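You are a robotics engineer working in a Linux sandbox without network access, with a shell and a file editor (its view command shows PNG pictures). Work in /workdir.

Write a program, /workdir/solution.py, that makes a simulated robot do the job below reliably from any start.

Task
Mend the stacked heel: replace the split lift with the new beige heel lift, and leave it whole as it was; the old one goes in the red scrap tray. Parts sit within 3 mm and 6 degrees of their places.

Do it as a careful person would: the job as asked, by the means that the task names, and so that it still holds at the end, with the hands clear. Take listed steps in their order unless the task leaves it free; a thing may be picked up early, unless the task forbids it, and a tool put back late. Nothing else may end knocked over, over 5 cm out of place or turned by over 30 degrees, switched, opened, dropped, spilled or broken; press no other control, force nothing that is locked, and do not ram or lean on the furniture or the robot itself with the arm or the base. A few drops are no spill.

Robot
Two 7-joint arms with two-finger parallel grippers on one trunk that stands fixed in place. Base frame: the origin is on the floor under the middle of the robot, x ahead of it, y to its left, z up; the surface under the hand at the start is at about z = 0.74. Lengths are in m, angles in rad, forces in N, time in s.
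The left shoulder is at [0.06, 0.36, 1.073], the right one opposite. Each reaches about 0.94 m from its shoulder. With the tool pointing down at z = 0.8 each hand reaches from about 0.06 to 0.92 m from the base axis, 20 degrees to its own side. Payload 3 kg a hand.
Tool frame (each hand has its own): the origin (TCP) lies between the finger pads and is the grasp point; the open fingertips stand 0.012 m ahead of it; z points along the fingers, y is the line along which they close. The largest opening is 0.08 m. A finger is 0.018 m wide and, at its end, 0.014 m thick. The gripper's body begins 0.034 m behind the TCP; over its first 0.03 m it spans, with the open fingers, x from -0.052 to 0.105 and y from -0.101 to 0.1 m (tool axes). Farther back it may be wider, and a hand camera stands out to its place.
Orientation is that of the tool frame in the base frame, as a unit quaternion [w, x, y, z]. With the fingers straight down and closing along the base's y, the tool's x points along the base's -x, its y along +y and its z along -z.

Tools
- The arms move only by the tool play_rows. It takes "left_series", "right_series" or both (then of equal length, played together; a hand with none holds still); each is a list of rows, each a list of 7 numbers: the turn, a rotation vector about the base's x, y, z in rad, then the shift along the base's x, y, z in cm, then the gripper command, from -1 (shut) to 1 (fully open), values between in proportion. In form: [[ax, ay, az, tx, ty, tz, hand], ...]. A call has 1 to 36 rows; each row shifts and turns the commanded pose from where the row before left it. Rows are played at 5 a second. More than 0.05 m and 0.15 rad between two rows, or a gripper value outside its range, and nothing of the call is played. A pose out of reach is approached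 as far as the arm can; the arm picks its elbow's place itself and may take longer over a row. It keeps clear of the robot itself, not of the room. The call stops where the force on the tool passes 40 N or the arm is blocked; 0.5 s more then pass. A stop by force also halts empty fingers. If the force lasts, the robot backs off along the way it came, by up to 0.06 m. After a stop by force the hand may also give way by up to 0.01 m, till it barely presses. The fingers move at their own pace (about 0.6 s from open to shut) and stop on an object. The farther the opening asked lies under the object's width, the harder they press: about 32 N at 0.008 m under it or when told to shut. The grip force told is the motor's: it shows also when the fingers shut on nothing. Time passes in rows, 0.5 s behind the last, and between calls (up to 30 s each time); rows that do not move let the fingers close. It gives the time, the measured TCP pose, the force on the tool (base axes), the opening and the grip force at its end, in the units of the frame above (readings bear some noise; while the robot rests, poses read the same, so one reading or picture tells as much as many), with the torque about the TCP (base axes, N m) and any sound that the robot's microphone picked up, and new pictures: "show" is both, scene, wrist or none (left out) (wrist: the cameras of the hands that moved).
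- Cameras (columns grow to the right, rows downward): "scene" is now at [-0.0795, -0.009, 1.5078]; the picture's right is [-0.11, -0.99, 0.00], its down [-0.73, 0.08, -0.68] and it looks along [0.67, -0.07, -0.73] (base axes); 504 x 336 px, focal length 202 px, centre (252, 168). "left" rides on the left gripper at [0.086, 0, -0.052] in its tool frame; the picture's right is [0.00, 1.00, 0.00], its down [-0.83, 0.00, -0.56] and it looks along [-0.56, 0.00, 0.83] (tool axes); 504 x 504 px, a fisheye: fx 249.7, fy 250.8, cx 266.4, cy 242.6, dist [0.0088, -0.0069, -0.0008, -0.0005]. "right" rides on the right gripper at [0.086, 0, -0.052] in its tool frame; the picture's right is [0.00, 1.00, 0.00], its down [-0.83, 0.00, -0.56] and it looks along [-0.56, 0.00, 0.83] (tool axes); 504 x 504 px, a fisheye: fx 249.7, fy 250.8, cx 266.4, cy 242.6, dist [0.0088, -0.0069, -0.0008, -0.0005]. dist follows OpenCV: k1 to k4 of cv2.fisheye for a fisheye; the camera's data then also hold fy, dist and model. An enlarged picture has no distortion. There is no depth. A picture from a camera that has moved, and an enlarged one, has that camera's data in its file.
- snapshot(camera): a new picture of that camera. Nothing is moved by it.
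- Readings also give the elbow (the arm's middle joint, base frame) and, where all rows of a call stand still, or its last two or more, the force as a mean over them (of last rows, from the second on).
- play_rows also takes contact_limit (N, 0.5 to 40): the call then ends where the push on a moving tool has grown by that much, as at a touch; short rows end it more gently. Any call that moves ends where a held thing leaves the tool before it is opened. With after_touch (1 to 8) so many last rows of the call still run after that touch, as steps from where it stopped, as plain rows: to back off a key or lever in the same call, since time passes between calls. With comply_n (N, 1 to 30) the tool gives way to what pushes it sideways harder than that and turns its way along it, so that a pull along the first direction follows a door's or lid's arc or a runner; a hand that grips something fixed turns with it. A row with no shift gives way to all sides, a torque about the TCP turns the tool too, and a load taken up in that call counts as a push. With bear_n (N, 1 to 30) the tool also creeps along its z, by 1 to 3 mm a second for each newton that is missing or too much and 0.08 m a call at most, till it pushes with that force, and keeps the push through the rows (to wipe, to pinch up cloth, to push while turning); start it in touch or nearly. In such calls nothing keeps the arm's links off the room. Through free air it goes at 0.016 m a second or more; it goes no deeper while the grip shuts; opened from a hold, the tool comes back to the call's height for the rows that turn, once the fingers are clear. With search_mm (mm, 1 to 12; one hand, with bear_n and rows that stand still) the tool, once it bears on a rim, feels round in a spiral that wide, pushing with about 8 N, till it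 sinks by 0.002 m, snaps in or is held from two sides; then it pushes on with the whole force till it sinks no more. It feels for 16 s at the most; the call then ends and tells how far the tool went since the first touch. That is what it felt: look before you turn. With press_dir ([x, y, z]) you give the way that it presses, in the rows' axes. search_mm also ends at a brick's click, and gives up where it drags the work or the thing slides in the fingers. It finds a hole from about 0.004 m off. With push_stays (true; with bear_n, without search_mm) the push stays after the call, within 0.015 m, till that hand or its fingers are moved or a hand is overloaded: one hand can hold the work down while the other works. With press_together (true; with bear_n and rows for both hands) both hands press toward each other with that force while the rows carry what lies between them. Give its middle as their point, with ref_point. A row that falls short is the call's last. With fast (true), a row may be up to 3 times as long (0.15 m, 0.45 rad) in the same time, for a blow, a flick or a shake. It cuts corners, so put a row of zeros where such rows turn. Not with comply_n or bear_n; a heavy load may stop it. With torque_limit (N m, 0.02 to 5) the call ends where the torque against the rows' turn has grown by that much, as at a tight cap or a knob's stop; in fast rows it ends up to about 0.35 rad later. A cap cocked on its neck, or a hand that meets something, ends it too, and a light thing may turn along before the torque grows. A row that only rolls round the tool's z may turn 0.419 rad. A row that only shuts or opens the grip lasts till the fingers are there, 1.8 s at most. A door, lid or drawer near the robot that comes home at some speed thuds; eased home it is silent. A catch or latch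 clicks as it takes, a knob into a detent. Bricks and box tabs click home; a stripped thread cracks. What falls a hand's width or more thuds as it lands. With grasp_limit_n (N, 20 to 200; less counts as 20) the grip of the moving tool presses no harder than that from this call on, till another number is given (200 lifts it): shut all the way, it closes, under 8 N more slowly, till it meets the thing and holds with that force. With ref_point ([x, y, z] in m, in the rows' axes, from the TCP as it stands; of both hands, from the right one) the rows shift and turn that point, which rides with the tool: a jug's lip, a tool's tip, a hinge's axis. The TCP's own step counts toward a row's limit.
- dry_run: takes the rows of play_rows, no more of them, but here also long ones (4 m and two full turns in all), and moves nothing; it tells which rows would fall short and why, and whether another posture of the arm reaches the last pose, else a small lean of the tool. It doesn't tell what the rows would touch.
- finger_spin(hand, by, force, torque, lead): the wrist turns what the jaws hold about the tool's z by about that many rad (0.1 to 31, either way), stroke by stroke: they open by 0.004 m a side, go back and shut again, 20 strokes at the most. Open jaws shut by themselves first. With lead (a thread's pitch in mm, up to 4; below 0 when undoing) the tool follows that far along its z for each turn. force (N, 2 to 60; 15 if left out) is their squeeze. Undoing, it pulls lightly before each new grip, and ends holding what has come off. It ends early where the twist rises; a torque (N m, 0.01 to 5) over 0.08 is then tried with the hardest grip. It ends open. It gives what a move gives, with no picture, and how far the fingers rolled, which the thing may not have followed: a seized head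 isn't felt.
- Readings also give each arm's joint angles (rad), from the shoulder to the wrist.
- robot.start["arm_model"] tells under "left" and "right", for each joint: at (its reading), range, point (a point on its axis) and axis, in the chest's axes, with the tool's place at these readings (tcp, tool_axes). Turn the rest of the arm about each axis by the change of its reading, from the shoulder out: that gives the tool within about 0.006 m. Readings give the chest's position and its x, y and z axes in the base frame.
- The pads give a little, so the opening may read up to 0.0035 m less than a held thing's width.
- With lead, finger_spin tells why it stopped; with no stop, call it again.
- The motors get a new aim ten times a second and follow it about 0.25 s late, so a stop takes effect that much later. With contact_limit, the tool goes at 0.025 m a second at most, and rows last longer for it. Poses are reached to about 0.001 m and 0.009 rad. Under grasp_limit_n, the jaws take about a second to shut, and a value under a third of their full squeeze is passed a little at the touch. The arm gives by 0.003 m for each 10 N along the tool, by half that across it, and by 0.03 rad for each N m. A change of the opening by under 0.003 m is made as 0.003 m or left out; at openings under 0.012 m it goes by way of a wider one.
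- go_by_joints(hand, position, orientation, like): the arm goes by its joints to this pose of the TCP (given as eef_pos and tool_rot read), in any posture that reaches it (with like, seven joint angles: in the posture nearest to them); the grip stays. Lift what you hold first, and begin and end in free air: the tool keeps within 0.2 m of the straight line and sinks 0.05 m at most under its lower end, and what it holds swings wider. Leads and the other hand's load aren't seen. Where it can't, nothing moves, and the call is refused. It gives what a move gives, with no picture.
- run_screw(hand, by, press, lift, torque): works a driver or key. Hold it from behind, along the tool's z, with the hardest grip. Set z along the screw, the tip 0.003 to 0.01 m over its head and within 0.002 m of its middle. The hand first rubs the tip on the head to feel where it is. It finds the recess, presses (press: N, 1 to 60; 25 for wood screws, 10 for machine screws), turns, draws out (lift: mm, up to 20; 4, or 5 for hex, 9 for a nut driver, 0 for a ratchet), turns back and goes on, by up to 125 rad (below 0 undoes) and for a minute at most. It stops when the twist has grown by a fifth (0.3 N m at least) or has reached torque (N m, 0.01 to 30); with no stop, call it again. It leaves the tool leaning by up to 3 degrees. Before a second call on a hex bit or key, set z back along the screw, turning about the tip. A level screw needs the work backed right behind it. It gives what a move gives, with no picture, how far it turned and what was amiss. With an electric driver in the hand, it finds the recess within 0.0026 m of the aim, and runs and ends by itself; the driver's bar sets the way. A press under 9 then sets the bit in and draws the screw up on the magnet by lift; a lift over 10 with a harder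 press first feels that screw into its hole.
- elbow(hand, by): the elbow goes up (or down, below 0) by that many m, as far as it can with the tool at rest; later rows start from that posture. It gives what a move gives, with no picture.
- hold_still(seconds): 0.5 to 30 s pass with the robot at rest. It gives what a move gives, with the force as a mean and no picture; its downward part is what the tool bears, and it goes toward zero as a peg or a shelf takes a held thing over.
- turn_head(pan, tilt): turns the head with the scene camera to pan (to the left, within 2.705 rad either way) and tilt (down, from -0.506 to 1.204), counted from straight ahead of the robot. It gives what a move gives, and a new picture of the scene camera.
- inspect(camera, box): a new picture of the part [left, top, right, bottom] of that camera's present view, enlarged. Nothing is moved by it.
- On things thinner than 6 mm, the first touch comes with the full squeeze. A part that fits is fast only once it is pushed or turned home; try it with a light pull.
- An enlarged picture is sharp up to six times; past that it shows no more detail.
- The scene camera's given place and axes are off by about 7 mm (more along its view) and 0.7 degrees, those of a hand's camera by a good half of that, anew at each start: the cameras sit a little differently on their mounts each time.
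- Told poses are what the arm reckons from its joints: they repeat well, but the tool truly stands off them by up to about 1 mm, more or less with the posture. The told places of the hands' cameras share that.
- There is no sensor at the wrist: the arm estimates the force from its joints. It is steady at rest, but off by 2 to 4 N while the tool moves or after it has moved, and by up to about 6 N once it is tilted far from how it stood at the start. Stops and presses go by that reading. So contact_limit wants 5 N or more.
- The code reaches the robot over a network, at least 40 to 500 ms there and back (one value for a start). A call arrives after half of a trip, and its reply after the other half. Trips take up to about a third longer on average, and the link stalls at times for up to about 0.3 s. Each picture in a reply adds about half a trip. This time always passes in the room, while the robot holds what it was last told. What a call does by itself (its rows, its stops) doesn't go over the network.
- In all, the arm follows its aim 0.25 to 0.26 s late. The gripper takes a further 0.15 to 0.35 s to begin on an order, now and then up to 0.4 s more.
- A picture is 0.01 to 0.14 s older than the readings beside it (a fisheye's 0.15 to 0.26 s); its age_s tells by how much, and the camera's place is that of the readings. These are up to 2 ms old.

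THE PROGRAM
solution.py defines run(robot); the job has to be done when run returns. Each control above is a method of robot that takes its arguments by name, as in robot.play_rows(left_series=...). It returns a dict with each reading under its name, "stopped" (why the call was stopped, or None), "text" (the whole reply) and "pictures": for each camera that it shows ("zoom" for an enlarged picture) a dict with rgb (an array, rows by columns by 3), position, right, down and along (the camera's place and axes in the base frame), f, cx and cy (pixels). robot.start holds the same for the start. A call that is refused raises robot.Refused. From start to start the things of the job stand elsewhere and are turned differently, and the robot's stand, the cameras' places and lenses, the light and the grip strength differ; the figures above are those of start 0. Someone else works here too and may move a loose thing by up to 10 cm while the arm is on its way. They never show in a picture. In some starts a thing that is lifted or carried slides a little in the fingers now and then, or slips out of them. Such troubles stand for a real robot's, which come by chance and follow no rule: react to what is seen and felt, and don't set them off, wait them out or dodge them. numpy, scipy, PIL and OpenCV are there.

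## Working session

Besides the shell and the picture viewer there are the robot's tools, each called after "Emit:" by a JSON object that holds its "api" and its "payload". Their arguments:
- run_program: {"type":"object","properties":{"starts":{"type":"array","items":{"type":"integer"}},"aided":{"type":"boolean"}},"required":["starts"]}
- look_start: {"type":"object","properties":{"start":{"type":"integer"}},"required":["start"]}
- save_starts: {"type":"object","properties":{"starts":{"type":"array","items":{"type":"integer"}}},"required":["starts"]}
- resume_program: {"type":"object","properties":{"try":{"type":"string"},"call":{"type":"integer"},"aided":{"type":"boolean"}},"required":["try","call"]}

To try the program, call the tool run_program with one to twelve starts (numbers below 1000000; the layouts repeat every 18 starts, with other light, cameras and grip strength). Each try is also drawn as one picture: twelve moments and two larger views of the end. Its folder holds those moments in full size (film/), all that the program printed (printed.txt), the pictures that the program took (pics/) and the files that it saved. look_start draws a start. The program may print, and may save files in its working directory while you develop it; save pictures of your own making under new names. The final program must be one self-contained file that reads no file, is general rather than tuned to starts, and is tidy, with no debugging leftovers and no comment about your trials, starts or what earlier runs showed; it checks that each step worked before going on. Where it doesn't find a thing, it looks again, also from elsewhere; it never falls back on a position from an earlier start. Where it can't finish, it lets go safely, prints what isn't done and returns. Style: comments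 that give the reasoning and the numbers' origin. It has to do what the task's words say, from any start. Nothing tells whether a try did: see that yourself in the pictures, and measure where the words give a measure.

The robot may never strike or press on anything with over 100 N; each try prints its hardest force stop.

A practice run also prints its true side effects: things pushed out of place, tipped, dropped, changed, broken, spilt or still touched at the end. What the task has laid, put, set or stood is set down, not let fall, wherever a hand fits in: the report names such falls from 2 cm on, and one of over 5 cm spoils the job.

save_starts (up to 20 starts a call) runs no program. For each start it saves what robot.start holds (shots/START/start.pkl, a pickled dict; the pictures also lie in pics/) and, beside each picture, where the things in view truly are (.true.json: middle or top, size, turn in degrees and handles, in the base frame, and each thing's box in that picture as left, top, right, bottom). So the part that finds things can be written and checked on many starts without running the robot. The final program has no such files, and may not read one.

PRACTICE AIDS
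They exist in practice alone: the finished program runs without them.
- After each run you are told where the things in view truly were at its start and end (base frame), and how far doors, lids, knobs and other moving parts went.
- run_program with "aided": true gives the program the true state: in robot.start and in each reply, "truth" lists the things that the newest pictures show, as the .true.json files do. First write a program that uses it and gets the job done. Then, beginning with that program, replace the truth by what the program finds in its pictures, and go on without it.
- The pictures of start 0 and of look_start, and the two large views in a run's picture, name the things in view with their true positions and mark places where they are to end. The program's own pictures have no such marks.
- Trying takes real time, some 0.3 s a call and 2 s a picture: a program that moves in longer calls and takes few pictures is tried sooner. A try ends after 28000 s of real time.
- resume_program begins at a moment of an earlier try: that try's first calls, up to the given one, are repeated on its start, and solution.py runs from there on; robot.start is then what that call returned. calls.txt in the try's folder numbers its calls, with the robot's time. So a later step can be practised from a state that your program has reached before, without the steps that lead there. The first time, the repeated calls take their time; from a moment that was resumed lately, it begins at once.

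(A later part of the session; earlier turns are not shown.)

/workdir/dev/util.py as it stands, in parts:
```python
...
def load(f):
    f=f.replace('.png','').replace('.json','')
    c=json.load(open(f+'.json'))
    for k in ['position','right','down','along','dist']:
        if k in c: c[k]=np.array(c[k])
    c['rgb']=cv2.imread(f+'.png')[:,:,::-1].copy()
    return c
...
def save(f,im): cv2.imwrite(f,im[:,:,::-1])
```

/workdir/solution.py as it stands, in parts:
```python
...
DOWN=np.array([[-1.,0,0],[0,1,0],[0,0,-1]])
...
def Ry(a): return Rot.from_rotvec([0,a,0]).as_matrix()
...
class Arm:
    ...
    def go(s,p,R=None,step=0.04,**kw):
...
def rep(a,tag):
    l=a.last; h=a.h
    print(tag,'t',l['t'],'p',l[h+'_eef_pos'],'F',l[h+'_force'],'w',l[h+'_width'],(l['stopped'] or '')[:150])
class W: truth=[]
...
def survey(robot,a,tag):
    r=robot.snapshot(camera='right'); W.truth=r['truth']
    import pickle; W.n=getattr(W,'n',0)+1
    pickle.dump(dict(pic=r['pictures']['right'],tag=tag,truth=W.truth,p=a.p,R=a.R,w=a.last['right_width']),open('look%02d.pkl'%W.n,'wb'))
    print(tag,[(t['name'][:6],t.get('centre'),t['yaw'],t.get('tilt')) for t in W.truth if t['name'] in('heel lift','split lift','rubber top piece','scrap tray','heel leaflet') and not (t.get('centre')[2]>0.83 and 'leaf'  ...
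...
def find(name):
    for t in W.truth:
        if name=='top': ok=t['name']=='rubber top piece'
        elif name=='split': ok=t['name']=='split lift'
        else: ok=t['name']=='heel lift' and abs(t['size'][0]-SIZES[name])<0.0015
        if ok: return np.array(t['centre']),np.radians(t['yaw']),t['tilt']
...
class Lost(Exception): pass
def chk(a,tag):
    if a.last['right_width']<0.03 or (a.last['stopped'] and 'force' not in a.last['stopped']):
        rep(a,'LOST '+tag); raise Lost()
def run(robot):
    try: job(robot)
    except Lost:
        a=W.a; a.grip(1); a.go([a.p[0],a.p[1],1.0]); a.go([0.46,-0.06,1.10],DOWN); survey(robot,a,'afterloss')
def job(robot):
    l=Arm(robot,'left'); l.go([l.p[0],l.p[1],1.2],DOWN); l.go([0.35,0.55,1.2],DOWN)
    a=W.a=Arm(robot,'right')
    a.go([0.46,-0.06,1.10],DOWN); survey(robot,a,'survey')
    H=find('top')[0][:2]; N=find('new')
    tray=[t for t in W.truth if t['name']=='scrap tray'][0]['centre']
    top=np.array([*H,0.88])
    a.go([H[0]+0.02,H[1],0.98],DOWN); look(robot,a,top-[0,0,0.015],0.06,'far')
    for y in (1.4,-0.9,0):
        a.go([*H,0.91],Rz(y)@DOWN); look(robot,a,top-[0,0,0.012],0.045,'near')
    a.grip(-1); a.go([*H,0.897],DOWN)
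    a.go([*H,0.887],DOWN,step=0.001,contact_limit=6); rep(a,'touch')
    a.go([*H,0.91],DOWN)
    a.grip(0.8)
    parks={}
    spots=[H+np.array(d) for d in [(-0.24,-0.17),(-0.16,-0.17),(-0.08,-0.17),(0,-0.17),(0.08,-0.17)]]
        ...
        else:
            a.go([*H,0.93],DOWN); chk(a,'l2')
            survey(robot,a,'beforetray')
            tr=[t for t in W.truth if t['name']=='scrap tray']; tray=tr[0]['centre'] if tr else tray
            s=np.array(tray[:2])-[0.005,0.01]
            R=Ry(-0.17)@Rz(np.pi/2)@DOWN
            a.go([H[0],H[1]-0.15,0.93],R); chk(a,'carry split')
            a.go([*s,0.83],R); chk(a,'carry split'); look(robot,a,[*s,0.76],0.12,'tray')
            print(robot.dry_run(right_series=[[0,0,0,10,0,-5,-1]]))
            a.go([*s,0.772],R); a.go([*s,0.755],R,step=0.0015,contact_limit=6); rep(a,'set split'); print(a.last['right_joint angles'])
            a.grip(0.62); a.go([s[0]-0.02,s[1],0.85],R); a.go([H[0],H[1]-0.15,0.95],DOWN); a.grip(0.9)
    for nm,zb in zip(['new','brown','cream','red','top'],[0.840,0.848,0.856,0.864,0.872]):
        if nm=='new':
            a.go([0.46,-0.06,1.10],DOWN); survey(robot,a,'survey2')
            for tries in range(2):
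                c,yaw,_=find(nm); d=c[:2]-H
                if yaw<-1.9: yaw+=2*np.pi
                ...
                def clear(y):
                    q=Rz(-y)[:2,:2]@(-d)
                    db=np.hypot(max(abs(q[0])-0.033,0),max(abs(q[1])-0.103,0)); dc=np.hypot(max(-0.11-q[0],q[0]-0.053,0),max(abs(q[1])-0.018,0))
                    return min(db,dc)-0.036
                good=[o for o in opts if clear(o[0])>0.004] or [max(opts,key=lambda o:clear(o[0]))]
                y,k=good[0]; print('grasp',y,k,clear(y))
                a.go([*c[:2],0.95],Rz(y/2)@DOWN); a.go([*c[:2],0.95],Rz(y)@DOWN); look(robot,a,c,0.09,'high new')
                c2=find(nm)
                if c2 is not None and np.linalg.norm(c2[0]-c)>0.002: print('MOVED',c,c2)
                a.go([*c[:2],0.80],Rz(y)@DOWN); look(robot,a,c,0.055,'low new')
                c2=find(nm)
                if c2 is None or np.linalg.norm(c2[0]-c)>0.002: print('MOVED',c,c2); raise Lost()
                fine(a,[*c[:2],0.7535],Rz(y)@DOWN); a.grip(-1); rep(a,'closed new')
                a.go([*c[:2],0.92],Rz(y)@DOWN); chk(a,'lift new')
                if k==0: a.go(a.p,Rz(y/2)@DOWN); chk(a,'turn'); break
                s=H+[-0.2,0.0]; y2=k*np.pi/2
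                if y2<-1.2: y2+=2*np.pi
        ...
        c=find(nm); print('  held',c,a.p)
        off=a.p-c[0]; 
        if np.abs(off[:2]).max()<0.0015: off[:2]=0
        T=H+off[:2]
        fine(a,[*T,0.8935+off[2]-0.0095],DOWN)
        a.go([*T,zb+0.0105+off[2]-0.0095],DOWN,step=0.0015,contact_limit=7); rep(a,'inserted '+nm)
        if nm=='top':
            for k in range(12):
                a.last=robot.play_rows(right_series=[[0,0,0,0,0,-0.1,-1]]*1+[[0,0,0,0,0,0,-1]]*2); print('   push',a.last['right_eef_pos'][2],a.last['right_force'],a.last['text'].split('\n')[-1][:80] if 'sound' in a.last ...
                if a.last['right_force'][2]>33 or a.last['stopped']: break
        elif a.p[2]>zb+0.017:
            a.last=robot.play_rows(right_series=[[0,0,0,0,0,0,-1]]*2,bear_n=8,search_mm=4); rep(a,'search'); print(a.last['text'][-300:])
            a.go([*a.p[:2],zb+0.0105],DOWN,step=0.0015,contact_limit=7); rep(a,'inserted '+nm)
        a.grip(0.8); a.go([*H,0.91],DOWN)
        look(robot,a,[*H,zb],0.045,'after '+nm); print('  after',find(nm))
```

```bash
cd /workdir; python3 - <<'EOF'
s=open('solution.py').read()
s=s.replace("tray=[t for t in W.truth if t['name']=='scrap tray'][0]['centre']","tray=[t for t in robot.start['truth'] if t['name']=='red scrap tray'][0]['top']")
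s=s.replace("a.go([0.46,-0.06,1.10],DOWN)","a.go([0.46,-0.10,1.10],Ry(0.2)@DOWN)")
s=s.replace("a.go([H[0]+0.02,H[1],0.98],DOWN);","a.go([0.66,-0.10,1.10],DOWN); survey(robot,a,'surveyB'); a.go([H[0]+0.02,H[1],0.98],DOWN);")
s=s.replace("    H=find('top')[0][:2]; N=find('new')","    W.truth=W.truth+robot.start['truth']; H=find('top')[0][:2]; N=find('new')")
open('solution.py','w').write(s)
EOF
ls runs/007_start1/ runs/007_start1/pics
```

```text
runs/007_start1/:
calls.txt
film
film.png
look01.pkl
pics
printed.txt
solution.py

runs/007_start1/pics:
000_left.json
000_left.png
000_right.json
000_right.png
000_scene.json
000_scene.png
005_right.json
005_right.png
```

Emit:
{"api": "run_program", "payload": {"starts": [1], "aided": true}}

```text
start 1: the program ran to its end; ended at 290 s after 212 calls; force stops 0; side effects: none; picture: runs/008_start1/film.png
truly, at the start (base frame, m): heel lift middle [0.474, -0.152, 0.744], turned 30.0 degrees; heel lift middle [0.57, -0.08, 0.852], turned 0.0 degrees; heel lift middle [0.57, -0.08, 0.86], turned 0.0 degrees; heel lift middle [0.57, -0.08, 0.868], turned 0.0 degrees; rubber top piece middle [0.57, -0.08, 0.876], turned 0.0 degrees; split lift middle [0.57, -0.08, 0.844], turned 0.0 degrees; red scrap tray top [0.79, -0.23, 0.744], turned 0.0 degrees; heel leaflet middle [0.586, 0.127, 0.873], turned -10.0 degrees; scrap tray middle [0.79, -0.23, 0.755], turned 0.0 degrees
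truly, at the end (base frame, m): heel lift middle [0.571, -0.08, 0.844], turned 0.0 degrees; heel lift middle [0.571, -0.08, 0.852], turned 0.0 degrees; heel lift middle [0.57, -0.08, 0.86], turned 0.0 degrees; heel lift middle [0.571, -0.08, 0.868], turned 0.0 degrees; rubber top piece middle [0.57, -0.08, 0.876], turned 0.0 degrees; split lift middle [0.785, -0.241, 0.748], turned 90.0 degrees; red scrap tray top [0.787, -0.23, 0.744], turned 0.0 degrees; heel leaflet middle [0.586, 0.127, 0.873], turned -10.0 degrees; scrap tray middle [0.787, -0.23, 0.755], turned 0.0 degrees
 0.7534] F [-0.6, 0.6, 0.3] w 0.0456 
  held (array([ 0.571, -0.08 ,  0.888]), np.float64(0.0), 0) [ 0.57   -0.0798  0.8969]
stopped stopped in row 6 (right hand): the force on the tool changed by as much as was asked; the commanded pose now lies on the row's line, as far along as the tool got
inserted red t 243.3 p [0.5699, -0.0796, 0.8895] F [-0.9, 1.4, 1.1] w 0.0456 stopped in row 6 (right hand): the force on the tool changed by as much as was asked; the commanded pose now lies on the row's line, as far along as t
search t 246.1 p [0.5698, -0.0791, 0.8773] F [-0.8, 0.7, 1.4] w 0.0456 stopped in row 2 (right hand): it sank and bears again, or is held from two sides; the commanded pose is now the measured one
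 the first touch: [0.0, 0.0005, -0.0122]
chest position: [-0.0001, 0.0, 1.073]
chest axes: [[1.0, 0.0, 0.0], [0.0, 1.0, 0.0], [0.0, 0.0, 1.0]]
head pan, tilt: [-0.155, 0.815]
stopped in row 2 (right hand): it sank and bears again, or is held from two sides; the commanded pose is now the measured one
stopped stopped in row 2 (right hand): the force on the tool changed by as much as was asked; the commanded pose now lies on the row's line, as far along as the tool got
inserted red t 247.5 p [0.5698, -0.079, 0.8774] F [-0.7, 0.8, 1.9] w 0.0456 stopped in row 2 (right hand): the force on the tool changed by as much as was asked; the commanded pose now lies on the row's line, as far along as t
  after (array([ 0.571, -0.08 ,  0.868]), np.float64(0.0), 0)
closed top t 258.3 p [0.3298, -0.249, 0.7538] F [1.0, 0.6, 0.5] w 0.0411 
  held (array([ 0.57 , -0.081,  0.887]), np.float64(0.0), 0) [ 0.5702 -0.0797  0.8966]
stopped stopped in row 6 (right hand): the force on the tool changed by as much as was asked; the commanded pose now lies on the row's line, as far along as the tool got
inserted top t 270.9 p [0.5704, -0.0798, 0.8895] F [0.0, 2.0, -1.4] w 0.0428 stopped in row 6 (right hand): the force on the tool changed by as much as was asked; the commanded pose now lies on the row's line, as far along as t
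   push 0.8888 [-0.1, 4.1, -0.6] 
   push 0.8874 [0.6, 2.0, -0.4] 
   push 0.8873 [0.5, 3.4, 1.9] 
   push 0.8873 [0.7, 3.7, 1.8] 
   push 0.8872 [-0.3, 3.5, 4.8] 
   push 0.8872 [-0.4, 3.3, 7.0] 
   push 0.8872 [-0.8, 3.2, 9.4] 
   push 0.8871 [-1.5, 2.9, 11.9] 
   push 0.8871 [-2.3, 2.9, 14.0] 
   push 0.887 [-3.2, 2.2, 16.6] 
   push 0.8864 [-5.5, 2.4, 17.8] 
   push 0.8864 [-7.6, 1.8, 20.1] 
  after (array([ 0.57 , -0.08 ,  0.876]), np.float64(0.0), 0)
```

```bash
cd /workdir; grep -v "^stopped stopped in row.*changed by as much" runs/008_start1/printed.txt | sed 's/stopped in row \(.\{0,70\}\).*/[\1]/' | cut -c1-900 | head -90
```

```text
survey [('heel l', [0.474, -0.152, 0.744], 30.0, 0), ('heel l', [0.586, 0.127, 0.873], -10.0, 0)]
surveyB [('heel l', [0.474, -0.152, 0.744], 30.0, 0), ('heel l', [0.586, 0.127, 0.873], -10.0, 0), ('scrap ', [0.79, -0.23, 0.755], 0.0, 0)]
touch t 28.5 p [0.57, -0.08, 0.8926] F [-0.4, -0.4, 0.2] w 0.0 [8 (right hand): the force on the tool changed by as much as was asked;]
closed top t 37.7 p [0.5701, -0.0791, 0.886] F [1.4, 2.5, 0.6] w 0.0432 
   pull 0.886 [1.5, 2.3, 0.5]
   pull 0.886 [2.2, 2.8, -1.5]
   pull 0.8861 [2.9, 3.2, -3.6]
   pull 0.8861 [3.6, 3.8, -5.8]
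   pull 0.8861 [4.5, 4.4, -7.9]
   pull 0.8861 [5.2, 4.8, -10.0]
   pull 0.8861 [6.0, 5.2, -12.2]
   pull 0.8935 [0.4, 0.2, -0.8]
set top t 57.4 p [0.3303, -0.2491, 0.7536] F [-1.4, 0.5, 0.5] w 0.0432 [9 (right hand): the force on the tool changed by as much as was asked;]
closed red t 67.8 p [0.5691, -0.0797, 0.8781] F [-0.2, 3.0, 0.4] w 0.0452 
set red t 75.5 p [0.4105, -0.2495, 0.7542] F [0.0, 1.4, 1.2] w 0.0452 [8 (right hand): the force on the tool changed by as much as was asked;]
closed cream t 85.6 p [0.5704, -0.0797, 0.8703] F [-0.7, 0.7, 0.7] w 0.0488 
set cream t 93.1 p [0.4902, -0.2501, 0.7543] F [-0.8, 0.3, 0.1] w 0.0488 [8 (right hand): the force on the tool changed by as much as was asked;]
closed brown t 102.8 p [0.5698, -0.0797, 0.8619] F [0.9, 3.1, 0.4] w 0.0524 
set brown t 111.2 p [0.5704, -0.2497, 0.7538] F [-1.2, 0.0, 1.5] w 0.0524 [10 (right hand): the force on the tool changed by as much as was asked]
closed split t 120.9 p [0.5693, -0.0796, 0.8547] F [-0.4, 3.7, 0.7] w 0.0558 
beforetray [('heel l', [0.474, -0.152, 0.744], 30.0, 0), ('heel l', [0.57, -0.25, 0.744], 0.0, 0), ('heel l', [0.49, -0.251, 0.744], 0.0, 0), ('heel l', [0.411, -0.249, 0.744], 0.0, 0), ('rubber', [0.33, -0.249, 0.744], 0.0, 0), ('heel l', [0.586, 0.127, 0.873], -10.0, 0), ('scrap ', [0.79, -0.23, 0.755], 0.0, 0)]
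{'stopped': None, 'text': 'every row is in reach', 'every row is in reach': '', 'truth': [{'name': 'heel lift', 'centre': [0.474, -0.152, 0.744], 'size': [0.059, 0.057, 0.008], 'yaw': 30.0, 'tilt': 0, 'foot_top_z': [0.74, 0.748]}, {'name': 'heel lift', 'centre': [0.57, -0.25, 0.744], 'size': [0.055, 0.054, 0.008], 'yaw': 0.0, 'tilt': 0, 'foot_top_z': [0.74, 0.748]}, {'name': 'heel lift', 'centre': [0.49, -0.251, 0.744], 'size': [0.051, 0.05, 0.008], 'yaw': 0.0, 'tilt': 0, 'foot_top_z': [0.74, 0.748]}, {'name': 'heel lift', 'centre': [0.411, -0.249, 0.744], 'size': [0.047, 0.046, 0.008], 'yaw': 0.0, 'tilt': 0, 'foot_top_z': [0.74, 0.748]}, {'name': 'rubber top piece', 'centre': [0.33, -0.249, 0.744], 'size': [0.044, 0.044, 0.008], 'yaw': 0.0, 'tilt': 0, 'foot_top_z': [0.74, 0.748]}, {'name': 'split lift', 'centre': [0.786, -0.241, 0.819], 'size': [0.059, 0.057, 0.008], 'yaw': 90.0, 'tilt'
set split t 134.9 p [0.7859, -0.2393, 0.7632] F [0.2, 0.1, 0.8] w 0.0558 [10 (right hand): the force on the tool changed by as much as was asked]
[-2.416, -1.133, 2.431, 1.438, 0.915, 0.737, -1.855]
survey2 [('heel l', [0.474, -0.152, 0.744], 30.0, 0), ('heel l', [0.57, -0.25, 0.744], 0.0, 0), ('heel l', [0.49, -0.251, 0.744], 0.0, 0), ('heel l', [0.411, -0.249, 0.744], 0.0, 0), ('rubber', [0.33, -0.249, 0.744], 0.0, 0), ('split ', [0.785, -0.241, 0.748], 90.0, 0), ('heel l', [0.586, 0.127, 0.873], -10.0, 0)]
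grasp 0.5235987755982988 0 0.03013843876330608
closed new t 153.9 p [0.4743, -0.152, 0.753] F [-0.9, -0.3, 1.0] w 0.0561 
  held (array([ 0.57 , -0.081,  0.888]), np.float64(0.0), 1) [ 0.5695 -0.08    0.8969]
inserted new t 166.1 p [0.5704, -0.0805, 0.8897] F [0.2, 1.2, 0.9] w 0.0561 [6 (right hand): the force on the tool changed by as much as was asked;]
search t 170.6 p [0.5702, -0.0794, 0.8528] F [-0.5, 0.4, 1.8] w 0.0561 [2 (right hand): it sank and bears again, or is held from two sides; th]
 the first touch: [0.0, 0.0004, -0.0362]
chest position: [-0.0001, 0.0, 1.073]
chest axes: [[1.0, 0.0, 0.0], [0.0, 1.0, 0.0], [0.0, 0.0, 1.0]]
head pan, tilt: [-0.155, 0.815]
[2 (right hand): it sank and bears again, or is held from two sides; th]
inserted new t 171.7 p [0.5703, -0.0793, 0.8528] F [-1.8, -0.1, 5.1] w 0.0561 
  after (array([ 0.571, -0.08 ,  0.844]), np.float64(0.0), 0)
closed brown t 182.7 p [0.5704, -0.2502, 0.7533] F [0.5, 0.4, 1.3] w 0.0525 
  held (array([ 0.57 , -0.081,  0.887]), np.float64(0.0), 0) [ 0.5698 -0.0801  0.8965]
inserted brown t 197.3 p [0.5706, -0.0796, 0.8614] F [0.0, -0.3, 1.3] w 0.0525 [23 (right hand): the force on the tool changed by as much as was asked]
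  after (array([ 0.571, -0.08 ,  0.852]), np.float64(0.0), 0)
closed cream t 208.0 p [0.4906, -0.2506, 0.7538] F [-0.6, -0.4, 0.3] w 0.049 
  held (array([ 0.569, -0.081,  0.887]), np.float64(0.0), 1) [ 0.5699 -0.0804  0.8973]
inserted cream t 221.8 p [0.5704, -0.0796, 0.8697] F [0.4, 0.2, 0.4] w 0.0488 [18 (right hand): the force on the tool changed by as much as was asked]
  after (array([ 0.57, -0.08,  0.86]), np.float64(0.0), 0)
closed red t 233.0 p [0.4107, -0.249, 0.7534] F [-0.6, 0.6, 0.3] w 0.0456 
  held (array([ 0.571, -0.08 ,  0.888]), np.float64(0.0), 0) [ 0.57   -0.0798  0.8969]
inserted red t 243.3 p [0.5699, -0.0796, 0.8895] F [-0.9, 1.4, 1.1] w 0.0456 [6 (right hand): the force on the tool changed by as much as was asked;]
search t 246.1 p [0.5698, -0.0791, 0.8773] F [-0.8, 0.7, 1.4] w 0.0456 [2 (right hand): it sank and bears again, or is held from two sides; th]
 the first touch: [0.0, 0.0005, -0.0122]
chest position: [-0.0001, 0.0, 1.073]
chest axes: [[1.0, 0.0, 0.0], [0.0, 1.0, 0.0], [0.0, 0.0, 1.0]]
head pan, tilt: [-0.155, 0.815]
[2 (right hand): it sank and bears again, or is held from two sides; th]
inserted red t 247.5 p [0.5698, -0.079, 0.8774] F [-0.7, 0.8, 1.9] w 0.0456 [2 (right hand): the force on the tool changed by as much as was asked;]
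  after (array([ 0.571, -0.08 ,  0.868]), np.float64(0.0), 0)
closed top t 258.3 p [0.3298, -0.249, 0.7538] F [1.0, 0.6, 0.5] w 0.0411 
  held (array([ 0.57 , -0.081,  0.887]), np.float64(0.0), 0) [ 0.5702 -0.0797  0.8966]
inserted top t 270.9 p [0.5704, -0.0798, 0.8895] F [0.0, 2.0, -1.4] w 0.0428 [6 (right hand): the force on the tool changed by as much as was asked;]
   push 0.8888 [-0.1, 4.1, -0.6] 
   push 0.8874 [0.6, 2.0, -0.4] 
   push 0.8873 [0.5, 3.4, 1.9] 
   push 0.8873 [0.7, 3.7, 1.8] 
   push 0.8872 [-0.3, 3.5, 4.8] 
   push 0.8872 [-0.4, 3.3, 7.0] 
   push 0.8872 [-0.8, 3.2, 9.4] 
   push 0.8871 [-1.5, 2.9, 11.9] 
   push 0.8871 [-2.3, 2.9, 14.0] 
   push 0.887 [-3.2, 2.2, 16.6] 
   push 0.8864 [-5.5, 2.4, 17.8] 
   push 0.8864 [-7.6, 1.8, 20.1] 
  after (array([ 0.57 , -0.08 ,  0.876]), np.float64(0.0), 0)
```

```bash
cd /workdir; python3 - <<'EOF'
s=open('solution.py').read()
s="import builtins\n_log=open('log.txt','w')\ndef print(*a): builtins.print(*a,file=_log,flush=True)\n"+s
s=s.replace("(l['stopped'] or '')[:150])","(l['stopped'] or '')[:150], 'J',l[h+'_joint angles'],'E',l[h+'_elbow'],[x for x in l['text'].split('\\n') if 'sound' in x or 'click' in x or 'hear' in x])")
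s=s.replace("a.last['text'].split('\\n')[-1][:80] if 'sound' in a.last['text'] else ''","[k for k in a.last if k not in robot.start],a.last['text'].split('\\n')[-1][:80]")
s=s.replace("            print(robot.dry_run(right_series=[[0,0,0,10,0,-5,-1]]))","            print(robot.dry_run(right_series=[[0,0,0,10,0,-5,-1]])['text'])")
s=s.replace("        rep(a,'LOST '+tag); raise Lost()","        rep(a,'LOST '+tag); print(a.last['text']); builtins.print('LOST',tag); raise Lost()")
s=s.replace("print('MOVED'","builtins.print('MOVED'")
open('solution.py','w').write(s)
EOF
cp solution.py dev/baseline.py
```

```text
(no output)
```

Emit:
{"api": "run_program", "payload": {"starts": [0,2,4,7,9,11,12,14], "aided": true}}

```text
start 0: the program ran to its end; ended at 155 s after 110 calls; force stops 3, the hardest at 59 N; side effects: none; picture: runs/009_start0/film.png
truly, at the start (base frame, m): heel lift middle [0.542, 0.104, 0.744], turned 50.0 degrees; heel lift middle [0.57, 0.02, 0.852], turned 0.0 degrees; heel lift middle [0.57, 0.02, 0.86], turned 0.0 degrees; heel lift middle [0.57, 0.02, 0.868], turned 0.0 degrees; rubber top piece middle [0.57, 0.02, 0.876], turned 0.0 degrees; split lift middle [0.57, 0.02, 0.844], turned 0.0 degrees; red scrap tray top [0.79, -0.13, 0.744], turned 0.0 degrees; heel leaflet middle [0.574, 0.298, 0.873], turned 11.0 degrees; scrap tray middle [0.79, -0.13, 0.755], turned 0.0 degrees
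truly, at the end (base frame, m): heel lift middle [0.542, 0.104, 0.744], turned 50.0 degrees; heel lift middle [0.57, -0.15, 0.744], turned 0.0 degrees; heel lift middle [0.491, -0.15, 0.744], turned 0.0 degrees; heel lift middle [0.409, -0.15, 0.744], turned 0.0 degrees; rubber top piece middle [0.33, -0.15, 0.744], turned 0.0 degrees; split lift middle [0.787, -0.141, 0.748], turned 89.0 degrees; red scrap tray top [0.79, -0.13, 0.744], turned 0.0 degrees
LOST lift new

start 2: the program ran to its end; ended at 126 s after 90 calls; force stops 0; side effects: hr split was dropped, not set down; picture: runs/009_start2/film.png
truly, at the start (base frame, m): heel lift middle [0.643, -0.066, 0.744], turned -154.0 degrees; heel lift middle [0.62, 0.02, 0.852], turned 0.0 degrees; heel lift middle [0.62, 0.02, 0.86], turned 0.0 degrees; heel lift middle [0.62, 0.02, 0.868], turned 0.0 degrees; rubber top piece middle [0.62, 0.02, 0.876], turned 0.0 degrees; split lift middle [0.62, 0.02, 0.844], turned 0.0 degrees; red scrap tray top [0.84, -0.13, 0.744], turned 0.0 degrees; heel leaflet middle [0.595, 0.251, 0.873], turned -16.0 degrees
truly, at the end (base frame, m): heel lift middle [0.645, -0.064, 0.744], turned -152.0 degrees; heel lift middle [0.62, -0.151, 0.744], turned 1.0 degrees; heel lift middle [0.541, -0.149, 0.744], turned 0.0 degrees; heel lift middle [0.461, -0.148, 0.744], turned 0.0 degrees; rubber top piece middle [0.381, -0.15, 0.744], turned 0.0 degrees; split lift middle [0.601, -0.119, 0.751], turned -3.0 degrees; red scrap tray top [0.84, -0.13, 0.744], turned 0.0 degrees
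LOST carry split

start 4: the program ran to its end; ended at 148 s after 109 calls; force stops 0; side effects: none; picture: runs/009_start4/film.png
truly, at the start (base frame, m): heel lift middle [0.505, 0.011, 0.744], turned -20.0 degrees; heel lift middle [0.62, 0.07, 0.852], turned 0.0 degrees; heel lift middle [0.62, 0.07, 0.86], turned 0.0 degrees; heel lift middle [0.62, 0.07, 0.868], turned 0.0 degrees; rubber top piece middle [0.62, 0.07, 0.876], turned 0.0 degrees; split lift middle [0.62, 0.07, 0.844], turned 0.0 degrees; red scrap tray top [0.84, -0.08, 0.744], turned 0.0 degrees; heel leaflet middle [0.706, 0.334, 0.873], turned -12.0 degrees
truly, at the end (base frame, m): heel lift middle [0.542, 0.034, 0.75], turned -4.0 degrees; heel lift middle [0.62, -0.1, 0.744], turned 0.0 degrees; heel lift middle [0.54, -0.1, 0.744], turned 0.0 degrees; heel lift middle [0.46, -0.109, 0.744], turned 0.0 degrees; rubber top piece middle [0.381, -0.1, 0.744], turned 0.0 degrees; split lift middle [0.833, -0.09, 0.748], turned 90.0 degrees; red scrap tray top [0.835, -0.08, 0.744], turned 0.0 degrees
LOST carry new

start 7: the program ran to its end; ended at 236 s after 165 calls; force stops 0; side effects: none; picture: runs/009_start7/film.png
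truly, at the start (base frame, m): heel lift middle [0.456, 0.087, 0.744], turned 131.0 degrees; heel lift middle [0.57, 0.02, 0.852], turned 0.0 degrees; heel lift middle [0.57, 0.02, 0.86], turned 0.0 degrees; heel lift middle [0.57, 0.02, 0.868], turned 0.0 degrees; rubber top piece middle [0.57, 0.02, 0.876], turned 0.0 degrees; split lift middle [0.57, 0.02, 0.844], turned 0.0 degrees; red scrap tray top [0.79, -0.13, 0.744], turned 0.0 degrees; heel leaflet middle [0.635, 0.31, 0.873], turned -4.0 degrees; scrap tray middle [0.79, -0.13, 0.755], turned 0.0 degrees; ankle strap middle [0.995, -0.155, 0.778], turned 0.0 degrees
truly, at the end (base frame, m): heel lift middle [0.57, 0.02, 0.844], turned 0.0 degrees; heel lift middle [0.57, 0.021, 0.852], turned 0.0 degrees; heel lift middle [0.49, -0.143, 0.744], turned 0.0 degrees; heel lift middle [0.411, -0.149, 0.744], turned 0.0 degrees; rubber top piece middle [0.331, -0.149, 0.744], turned 0.0 degrees; split lift middle [0.784, -0.138, 0.748], turned 90.0 degrees; red scrap tray top [0.784, -0.129, 0.744], turned 0.0 degrees
MOVED cream [ 0.49 -0.15] (array([ 0.49 , -0.143,  0.744]), np.float64(0.0), 0)

start 9: the program ran to its end; ended at 144 s after 103 calls; force stops 0; side effects: none; picture: runs/009_start9/film.png
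truly, at the start (base frame, m): heel lift middle [0.345, -0.019, 0.744], turned -116.0 degrees; heel lift middle [0.57, 0.02, 0.852], turned 0.0 degrees; heel lift middle [0.57, 0.02, 0.86], turned 0.0 degrees; heel lift middle [0.57, 0.02, 0.868], turned 0.0 degrees; rubber top piece middle [0.57, 0.02, 0.876], turned 0.0 degrees; split lift middle [0.57, 0.02, 0.844], turned 0.0 degrees; red scrap tray top [0.79, -0.13, 0.744], turned 0.0 degrees; heel leaflet middle [0.578, 0.175, 0.873], turned 0.0 degrees; scrap tray middle [0.79, -0.13, 0.755], turned 0.0 degrees
truly, at the end (base frame, m): heel lift middle [0.417, -0.052, 0.744], turned -115.0 degrees; heel lift middle [0.57, -0.15, 0.744], turned 0.0 degrees; heel lift middle [0.49, -0.15, 0.744], turned 0.0 degrees; heel lift middle [0.409, -0.15, 0.744], turned 0.0 degrees; rubber top piece middle [0.329, -0.15, 0.744], turned 0.0 degrees; split lift middle [0.784, -0.14, 0.748], turned 90.0 degrees; red scrap tray top [0.785, -0.13, 0.744], turned 0.0 degrees; heel leaflet middle [0.578, 0.175, 0.873], turned 0.0 degrees
MOVED [ 0.345 -0.019  0.744] (array([ 0.41 , -0.049,  0.744]), np.float64(-2.007128639793479), 0)

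start 11: the program ran to its end; ended at 166 s after 107 calls; force stops 0; side effects: none; picture: runs/009_start11/film.png
truly, at the start (base frame, m): heel lift middle [0.519, 0.158, 0.744], turned -84.0 degrees; heel lift middle [0.62, 0.07, 0.852], turned 0.0 degrees; heel lift middle [0.62, 0.07, 0.86], turned 0.0 degrees; heel lift middle [0.62, 0.07, 0.868], turned 0.0 degrees; rubber top piece middle [0.62, 0.07, 0.876], turned 0.0 degrees; split lift middle [0.62, 0.07, 0.844], turned 0.0 degrees; red scrap tray top [0.84, -0.08, 0.744], turned 0.0 degrees; heel leaflet middle [0.686, 0.343, 0.873], turned 3.0 degrees; scrap tray middle [0.84, -0.08, 0.755], turned 0.0 degrees
truly, at the end (base frame, m): heel lift middle [0.473, 0.118, 0.744], turned -64.0 degrees; heel lift middle [0.62, -0.1, 0.744], turned 0.0 degrees; heel lift middle [0.541, -0.101, 0.744], turned 0.0 degrees; heel lift middle [0.459, -0.1, 0.744], turned 0.0 degrees; rubber top piece middle [0.381, -0.1, 0.744], turned 0.0 degrees; split lift middle [0.833, -0.091, 0.748], turned 90.0 degrees; red scrap tray top [0.834, -0.08, 0.744], turned 0.0 degrees
LOST carry

start 12: the program ran to its end; ended at 202 s after 137 calls; force stops 1, the hardest at 40 N; side effects: none; picture: runs/009_start12/film.png
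truly, at the start (base frame, m): heel lift middle [0.436, -0.006, 0.744], turned 41.0 degrees; heel lift middle [0.57, 0.02, 0.852], turned 0.0 degrees; heel lift middle [0.57, 0.02, 0.86], turned 0.0 degrees; heel lift middle [0.57, 0.02, 0.868], turned 0.0 degrees; rubber top piece middle [0.57, 0.02, 0.876], turned 0.0 degrees; split lift middle [0.57, 0.02, 0.844], turned 0.0 degrees; red scrap tray top [0.79, -0.13, 0.744], turned 0.0 degrees; heel leaflet middle [0.492, 0.279, 0.873], turned 8.0 degrees; scrap tray middle [0.79, -0.13, 0.755], turned 0.0 degrees
truly, at the end (base frame, m): heel lift middle [0.57, 0.021, 0.844], turned 0.0 degrees; heel lift middle [0.569, 0.02, 0.852], turned 0.0 degrees; heel lift middle [0.491, -0.142, 0.744], turned 0.0 degrees; heel lift middle [0.41, -0.15, 0.744], turned 0.0 degrees; rubber top piece middle [0.33, -0.15, 0.744], turned 0.0 degrees; split lift middle [0.784, -0.139, 0.748], turned 90.0 degrees; red scrap tray top [0.785, -0.129, 0.744], turned 0.0 degrees
MOVED cream [ 0.49 -0.15] (array([ 0.491, -0.142,  0.744]), np.float64(0.0), 0)

start 14: the program ran to its end; ended at 326 s after 203 calls; force stops 0; side effects: none; picture: runs/009_start14/film.png
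truly, at the start (base frame, m): heel lift middle [0.373, 0.123, 0.744], turned 61.0 degrees; heel lift middle [0.57, 0.12, 0.852], turned 0.0 degrees; heel lift middle [0.57, 0.12, 0.86], turned 0.0 degrees; heel lift middle [0.57, 0.12, 0.868], turned 0.0 degrees; rubber top piece middle [0.57, 0.12, 0.876], turned 0.0 degrees; split lift middle [0.57, 0.12, 0.844], turned 0.0 degrees; red scrap tray top [0.79, -0.03, 0.744], turned 0.0 degrees; heel leaflet middle [0.653, 0.372, 0.873], turned -17.0 degrees; scrap tray middle [0.79, -0.03, 0.755], turned 0.0 degrees
truly, at the end (base frame, m): heel lift middle [0.57, 0.12, 0.844], turned 0.0 degrees; heel lift middle [0.57, 0.121, 0.852], turned 1.0 degrees; heel lift middle [0.57, 0.121, 0.86], turned 0.0 degrees; heel lift middle [0.571, 0.121, 0.868], turned 0.0 degrees; rubber top piece middle [0.57, 0.12, 0.876], turned 0.0 degrees; split lift middle [0.784, -0.039, 0.748], turned 90.0 degrees; red scrap tray top [0.785, -0.03, 0.744], turned 0.0 degrees; heel leaflet middle [0.653, 0.372, 0.873], turned -17.0 degrees; scrap tray middle [0.785, -0.03, 0.755], turned 0.0 degrees
```

```bash
cd /workdir; for s in 0 2 4 11; do echo "== $s"; grep -B4 -A0 "^LOST" runs/009_start$s/log.txt | cut -c1-330;  grep -A22 "^LOST" runs/009_start$s/log.txt | grep -v "^left\|^right\|^chest\|^head\|^t:\|LOST" | cut -c1-420; done; grep -h "push\|pull" runs/009_start14/log.txt | cut -c1-150; grep -h "^inserted\|^search" runs/009_start{7,12,14}/log.txt | cut -c1-75; grep -h "reach\|short" runs/009*/log.txt | cut -c1-300
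```

```text
== 0
grasp -0.6981317007977318 -1 0.00015813505625213164
stopped stopped in row 2 (right hand): the force on the tool passed its limit at 59 N (the readings are from after the stop); the commanded pose is now the measured one
stopped stopped in row 1 (right hand): the force on the tool passed its limit at 45 N (the readings are from after the stop); the commanded pose is now the measured one
closed new t 148.4 p [0.5443, 0.1052, 0.7639] F [-0.6, -1.0, -1.3] w 0.0  J [0.642, 0.829, 0.136, 1.667, -0.176, 0.67, 1.574] E [0.284, -0.1781, 1.2259] []
LOST lift new t 149.9 p [0.5415, 0.1039, 0.9202] F [0.3, -2.4, -2.2] w 0.0  J [0.613, 0.531, 0.176, 1.728, -0.112, 0.888, 1.532] E [0.24, -0.216, 1.304] []
stops so far: 3, the hardest at 59 N
== 2
set brown t 104.7 p [0.6205, -0.15, 0.7544] F [-0.4, 0.2, 1.0] w 0.0523 stopped in row 9 (right hand): the force on the tool changed by as much as was asked; the commanded pose now lies on the row's line, as far along as t J [0.22, 0.688, 0.129, 1.988, -0.168, 0.478, 0.469] E [0.315, -0.2921, 1.2651] []
closed split t 113.9 p [0.6195, 0.0201, 0.8538] F [-0.8, -0.5, 1.4] w 0.0558  J [0.422, 0.667, 0.197, 1.698, -0.168, 0.792, 0.696] E [0.2888, -0.2391, 1.2711] []
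beforetray [('heel l', [0.645, -0.064, 0.744], -152.0, 0), ('heel l', [0.62, -0.15, 0.744], 0.0, 0), ('heel l', [0.541, -0.149, 0.744], 0.0, 0), ('heel l', [0.461, -0.148, 0.744], 0.0, 0), ('rubber', [0.381, -0.15, 0.744], 0.0, 0), ('heel l', [0.595, 0.251, 0.873], -16.0, 0), ('scrap ', [0.84, -0.13, 0.755], 0.0, 0)]
stopped stopped in row 5 (right hand): the held thing left the tool; the commanded pose is now the measured one
LOST carry split t 120.2 p [0.6195, -0.0311, 0.9313] F [-0.6, 0.2, 0.3] w 0.0381 stopped in row 5 (right hand): the held thing left the tool; the commanded pose is now the measured one J [0.293, 0.456, 0.272, 1.838, -0.229, 0.84, 0.145] E [0.2551, -0.2781, 1.322] ['heard: thud']
heard: thud
== 4
survey2 [('heel l', [0.505, 0.011, 0.744], -20.0, 0), ('heel l', [0.62, -0.1, 0.744], 0.0, 0), ('heel l', [0.54, -0.1, 0.744], 0.0, 0), ('heel l', [0.46, -0.109, 0.744], 0.0, 0), ('rubber', [0.381, -0.1, 0.744], 0.0, 0), ('split ', [0.833, -0.09, 0.748], 90.0, 0)]
grasp -0.3490658503988659 0 0.018885462934164994
closed new t 139.6 p [0.5051, 0.0108, 0.7533] F [-0.3, -0.3, -0.9] w 0.0561  J [0.559, 0.653, 0.122, 2.061, -0.182, 0.438, 1.166] E [0.2729, -0.2151, 1.2739] []
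stopped stopped in row 3 (right hand): the held thing left the tool; the commanded pose is now the measured one
LOST carry new t 143.4 p [0.58, 0.0493, 0.9102] F [-1.3, 0.6, -0.6] w 0.0123 stopped in row 3 (right hand): the held thing left the tool; the commanded pose is now the measured one J [0.482, 0.531, 0.206, 1.763, -0.134, 0.862, 0.805] E [0.2562, -0.239, 1.3051] ['heard: thud']
heard: thud
== 11
survey2 [('heel l', [0.519, 0.158, 0.744], -84.0, 0), ('heel l', [0.62, -0.1, 0.744], 0.0, 0), ('heel l', [0.541, -0.101, 0.744], 0.0, 0), ('heel l', [0.459, -0.1, 0.744], 0.0, 0), ('rubber', [0.381, -0.1, 0.744], 0.0, 0), ('split ', [0.833, -0.091, 0.748], 90.0, 0)]
grasp 1.6755160819145563 2 0.029075301582441017
closed new t 152.4 p [0.5187, 0.158, 0.7532] F [-1.5, -0.7, -1.0] w 0.0562  J [0.557, 0.937, 0.335, 1.552, -0.407, 0.726, -0.604] E [0.301, -0.1781, 1.1979] []
stopped stopped in row 5 (right hand): the held thing left the tool; the commanded pose is now the measured one
LOST carry t 158.1 p [0.4196, 0.0693, 0.9206] F [-1.0, 0.1, -0.2] w 0.0  J [0.113, 0.335, 0.773, 2.166, -0.342, 0.759, -2.035] E [0.212, -0.285, 1.352] []
afterloss [('heel l', [0.473, 0.118, 0.744], -64.0, 0), ('heel l', [0.62, -0.1, 0.744], 0.0, 0), ('heel l', [0.541, -0.101, 0.744], 0.0, 0), ('heel l', [0.459, -0.1, 0.744], 0.0, 0), ('rubber', [0.381, -0.1, 0.744], 0.0, 0), ('split ', [0.833, -0.091, 0.748], 90.0, 0)]
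   pull 0.8857 [-1.9, -3.8, -2.1]
   pull 0.8857 [-1.0, -1.0, -6.0]
   pull 0.8857 [-2.0, -3.8, -8.3]
   pull 0.8857 [-1.0, -1.0, -12.1]
   pull 0.8858 [-2.1, -3.8, -14.4]
   pull 0.8911 [-1.6, -1.5, 0.4]
   push 0.8872 [0.6, -1.3, 4.1] ['left_mean force', 'right_mean force', "right joints allow a turn about the tool's z of"] head pan, tilt: [-0.007, 0.
   push 0.8872 [0.4, -1.5, 5.8] ['left_mean force', 'right_mean force', "right joints allow a turn about the tool's z of"] head pan, tilt: [-0.007, 0.
   push 0.8872 [1.5, -1.7, 7.2] ['left_mean force', 'right_mean force', "right joints allow a turn about the tool's z of"] head pan, tilt: [-0.007, 0.
   push 0.8873 [0.0, -2.2, 9.2] ['left_mean force', 'right_mean force', "right joints allow a turn about the tool's z of"] head pan, tilt: [-0.007, 0.
   push 0.8872 [0.5, -2.8, 10.8] ['left_mean force', 'right_mean force', "right joints allow a turn about the tool's z of"] head pan, tilt: [-0.007, 0
   push 0.8872 [0.2, -3.3, 12.6] ['left_mean force', 'right_mean force', "right joints allow a turn about the tool's z of"] head pan, tilt: [-0.007, 0
   push 0.8872 [0.4, -1.8, 13.8] ['left_mean force', 'right_mean force', "right joints allow a turn about the tool's z of"] head pan, tilt: [-0.007, 0
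   push 0.8871 [-0.6, -4.2, 15.9] ['left_mean force', 'right_mean force', "right joints allow a turn about the tool's z of"] head pan, tilt: [-0.007, 
   push 0.8871 [-0.8, -3.0, 17.3] ['left_mean force', 'right_mean force', "right joints allow a turn about the tool's z of"] head pan, tilt: [-0.007, 
   push 0.8857 [-2.2, -4.6, 18.0] ['left_mean force', 'right_mean force', "right joints allow a turn about the tool's z of", 'heard'] heard: snap
   push 0.8857 [-2.6, -5.2, 19.7] ['left_mean force', 'right_mean force', "right joints allow a turn about the tool's z of"] head pan, tilt: [-0.007, 
   push 0.8857 [-3.4, -6.0, 21.5] ['left_mean force', 'right_mean force', "right joints allow a turn about the tool's z of"] head pan, tilt: [-0.007, 
inserted new t 199.5 p [0.5705, 0.0196, 0.8527] F [-2.1, 0.0, 0.9] w 0.0562
inserted brown t 224.5 p [0.5702, 0.0202, 0.8619] F [-1.6, 2.3, 1.4] w 0.05
inserted new t 163.1 p [0.5704, 0.0198, 0.8539] F [-2.4, -0.5, 6.2] w 0.055
inserted brown t 189.7 p [0.5702, 0.0198, 0.8623] F [1.4, 0.2, 0.4] w 0.052
inserted new t 190.0 p [0.5705, 0.1203, 0.8536] F [-1.5, -1.7, 3.3] w 0.056
inserted brown t 219.8 p [0.5701, 0.1206, 0.8615] F [-0.7, -1.5, 4.3] w 0.0
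inserted cream t 246.3 p [0.5702, 0.1204, 0.8696] F [-0.5, -1.4, 2.8] w 0.0
inserted red t 275.3 p [0.5707, 0.1204, 0.8768] F [-0.9, -1.8, 4.9] w 0.045
inserted top t 304.5 p [0.5703, 0.1198, 0.8873] F [1.0, -1.1, 2.3] w 0.0432
right hand would fall short: row 1 (row 1: the arm is stretched; short by 0.025 m and 0.0 rad; no clear posture reaches the last pose from here)
right hand would fall short: row 1 (row 1: the arm is stretched; short by 0.092 m and 0.0 rad; no clear posture reaches the last pose from here)
right hand would fall short: row 1 (row 1: the arm is stretched; short by 0.023 m and 0.0 rad; no clear posture reaches the last pose from here)
right hand would fall short: row 1 (row 1: the arm is stretched; short by 0.061 m and 0.0 rad; no clear posture reaches the last pose from here)
right hand would fall short: row 1 (row 1: the arm is stretched; short by 0.093 m and 0.0 rad; no clear posture reaches the last pose from here)
right hand would fall short: row 1 (row 1: the arm is stretched; short by 0.023 m and 0.0 rad; no clear posture reaches the last pose from here)
right hand would fall short: row 1 (row 1: the arm is stretched; short by 0.023 m and 0.0 rad; no clear posture reaches the last pose from here)
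```

```bash
cd /workdir; cat >> dev/util.py <<'EOF'
import pickle,glob
def looks(d): return [pickle.load(open(f,'rb')) for f in sorted(glob.glob(d+'/look*.pkl'))]
EOF
python3 - <<'EOF'
import sys; sys.path.insert(0,'dev')
from util import *
ims=[]
for s in (2,4,11):
    L=looks(f'runs/009_start{s}'); ims.append(L[-1]['pic']['rgb'])
for s in (9,12,14):
    L=looks(f'runs/009_start{s}'); ims.append(L[0]['pic']['rgb'])
save('/tmp/a.png',np.vstack([np.hstack(ims[:3]),np.hstack(ims[3:])]))
print([l['tag'] for l in L])
EOF
grep -h "joints allow" runs/009*/log.txt | grep -v push | head -3
```

```text
['survey', 'surveyB', 'far', 'near', 'near', 'near', 'pre top', 'pre red', 'pre cream', 'pre brown', 'pre split', 'beforetray', 'tray', 'survey2', 'high new', 'low new', 'held new', 'after new', 'low brown', 'held brown', 'after brown', 'low cream', 'held cream', 'after cream', 'low red', 'held red', 'after red', 'low top', 'held top', 'after top']
right joints allow a turn about the tool's z of: [0.698, -5.585]
right joints allow a turn about the tool's z of: [4.363, -1.92]
right joints allow a turn about the tool's z of: [2.094, -4.189]
```

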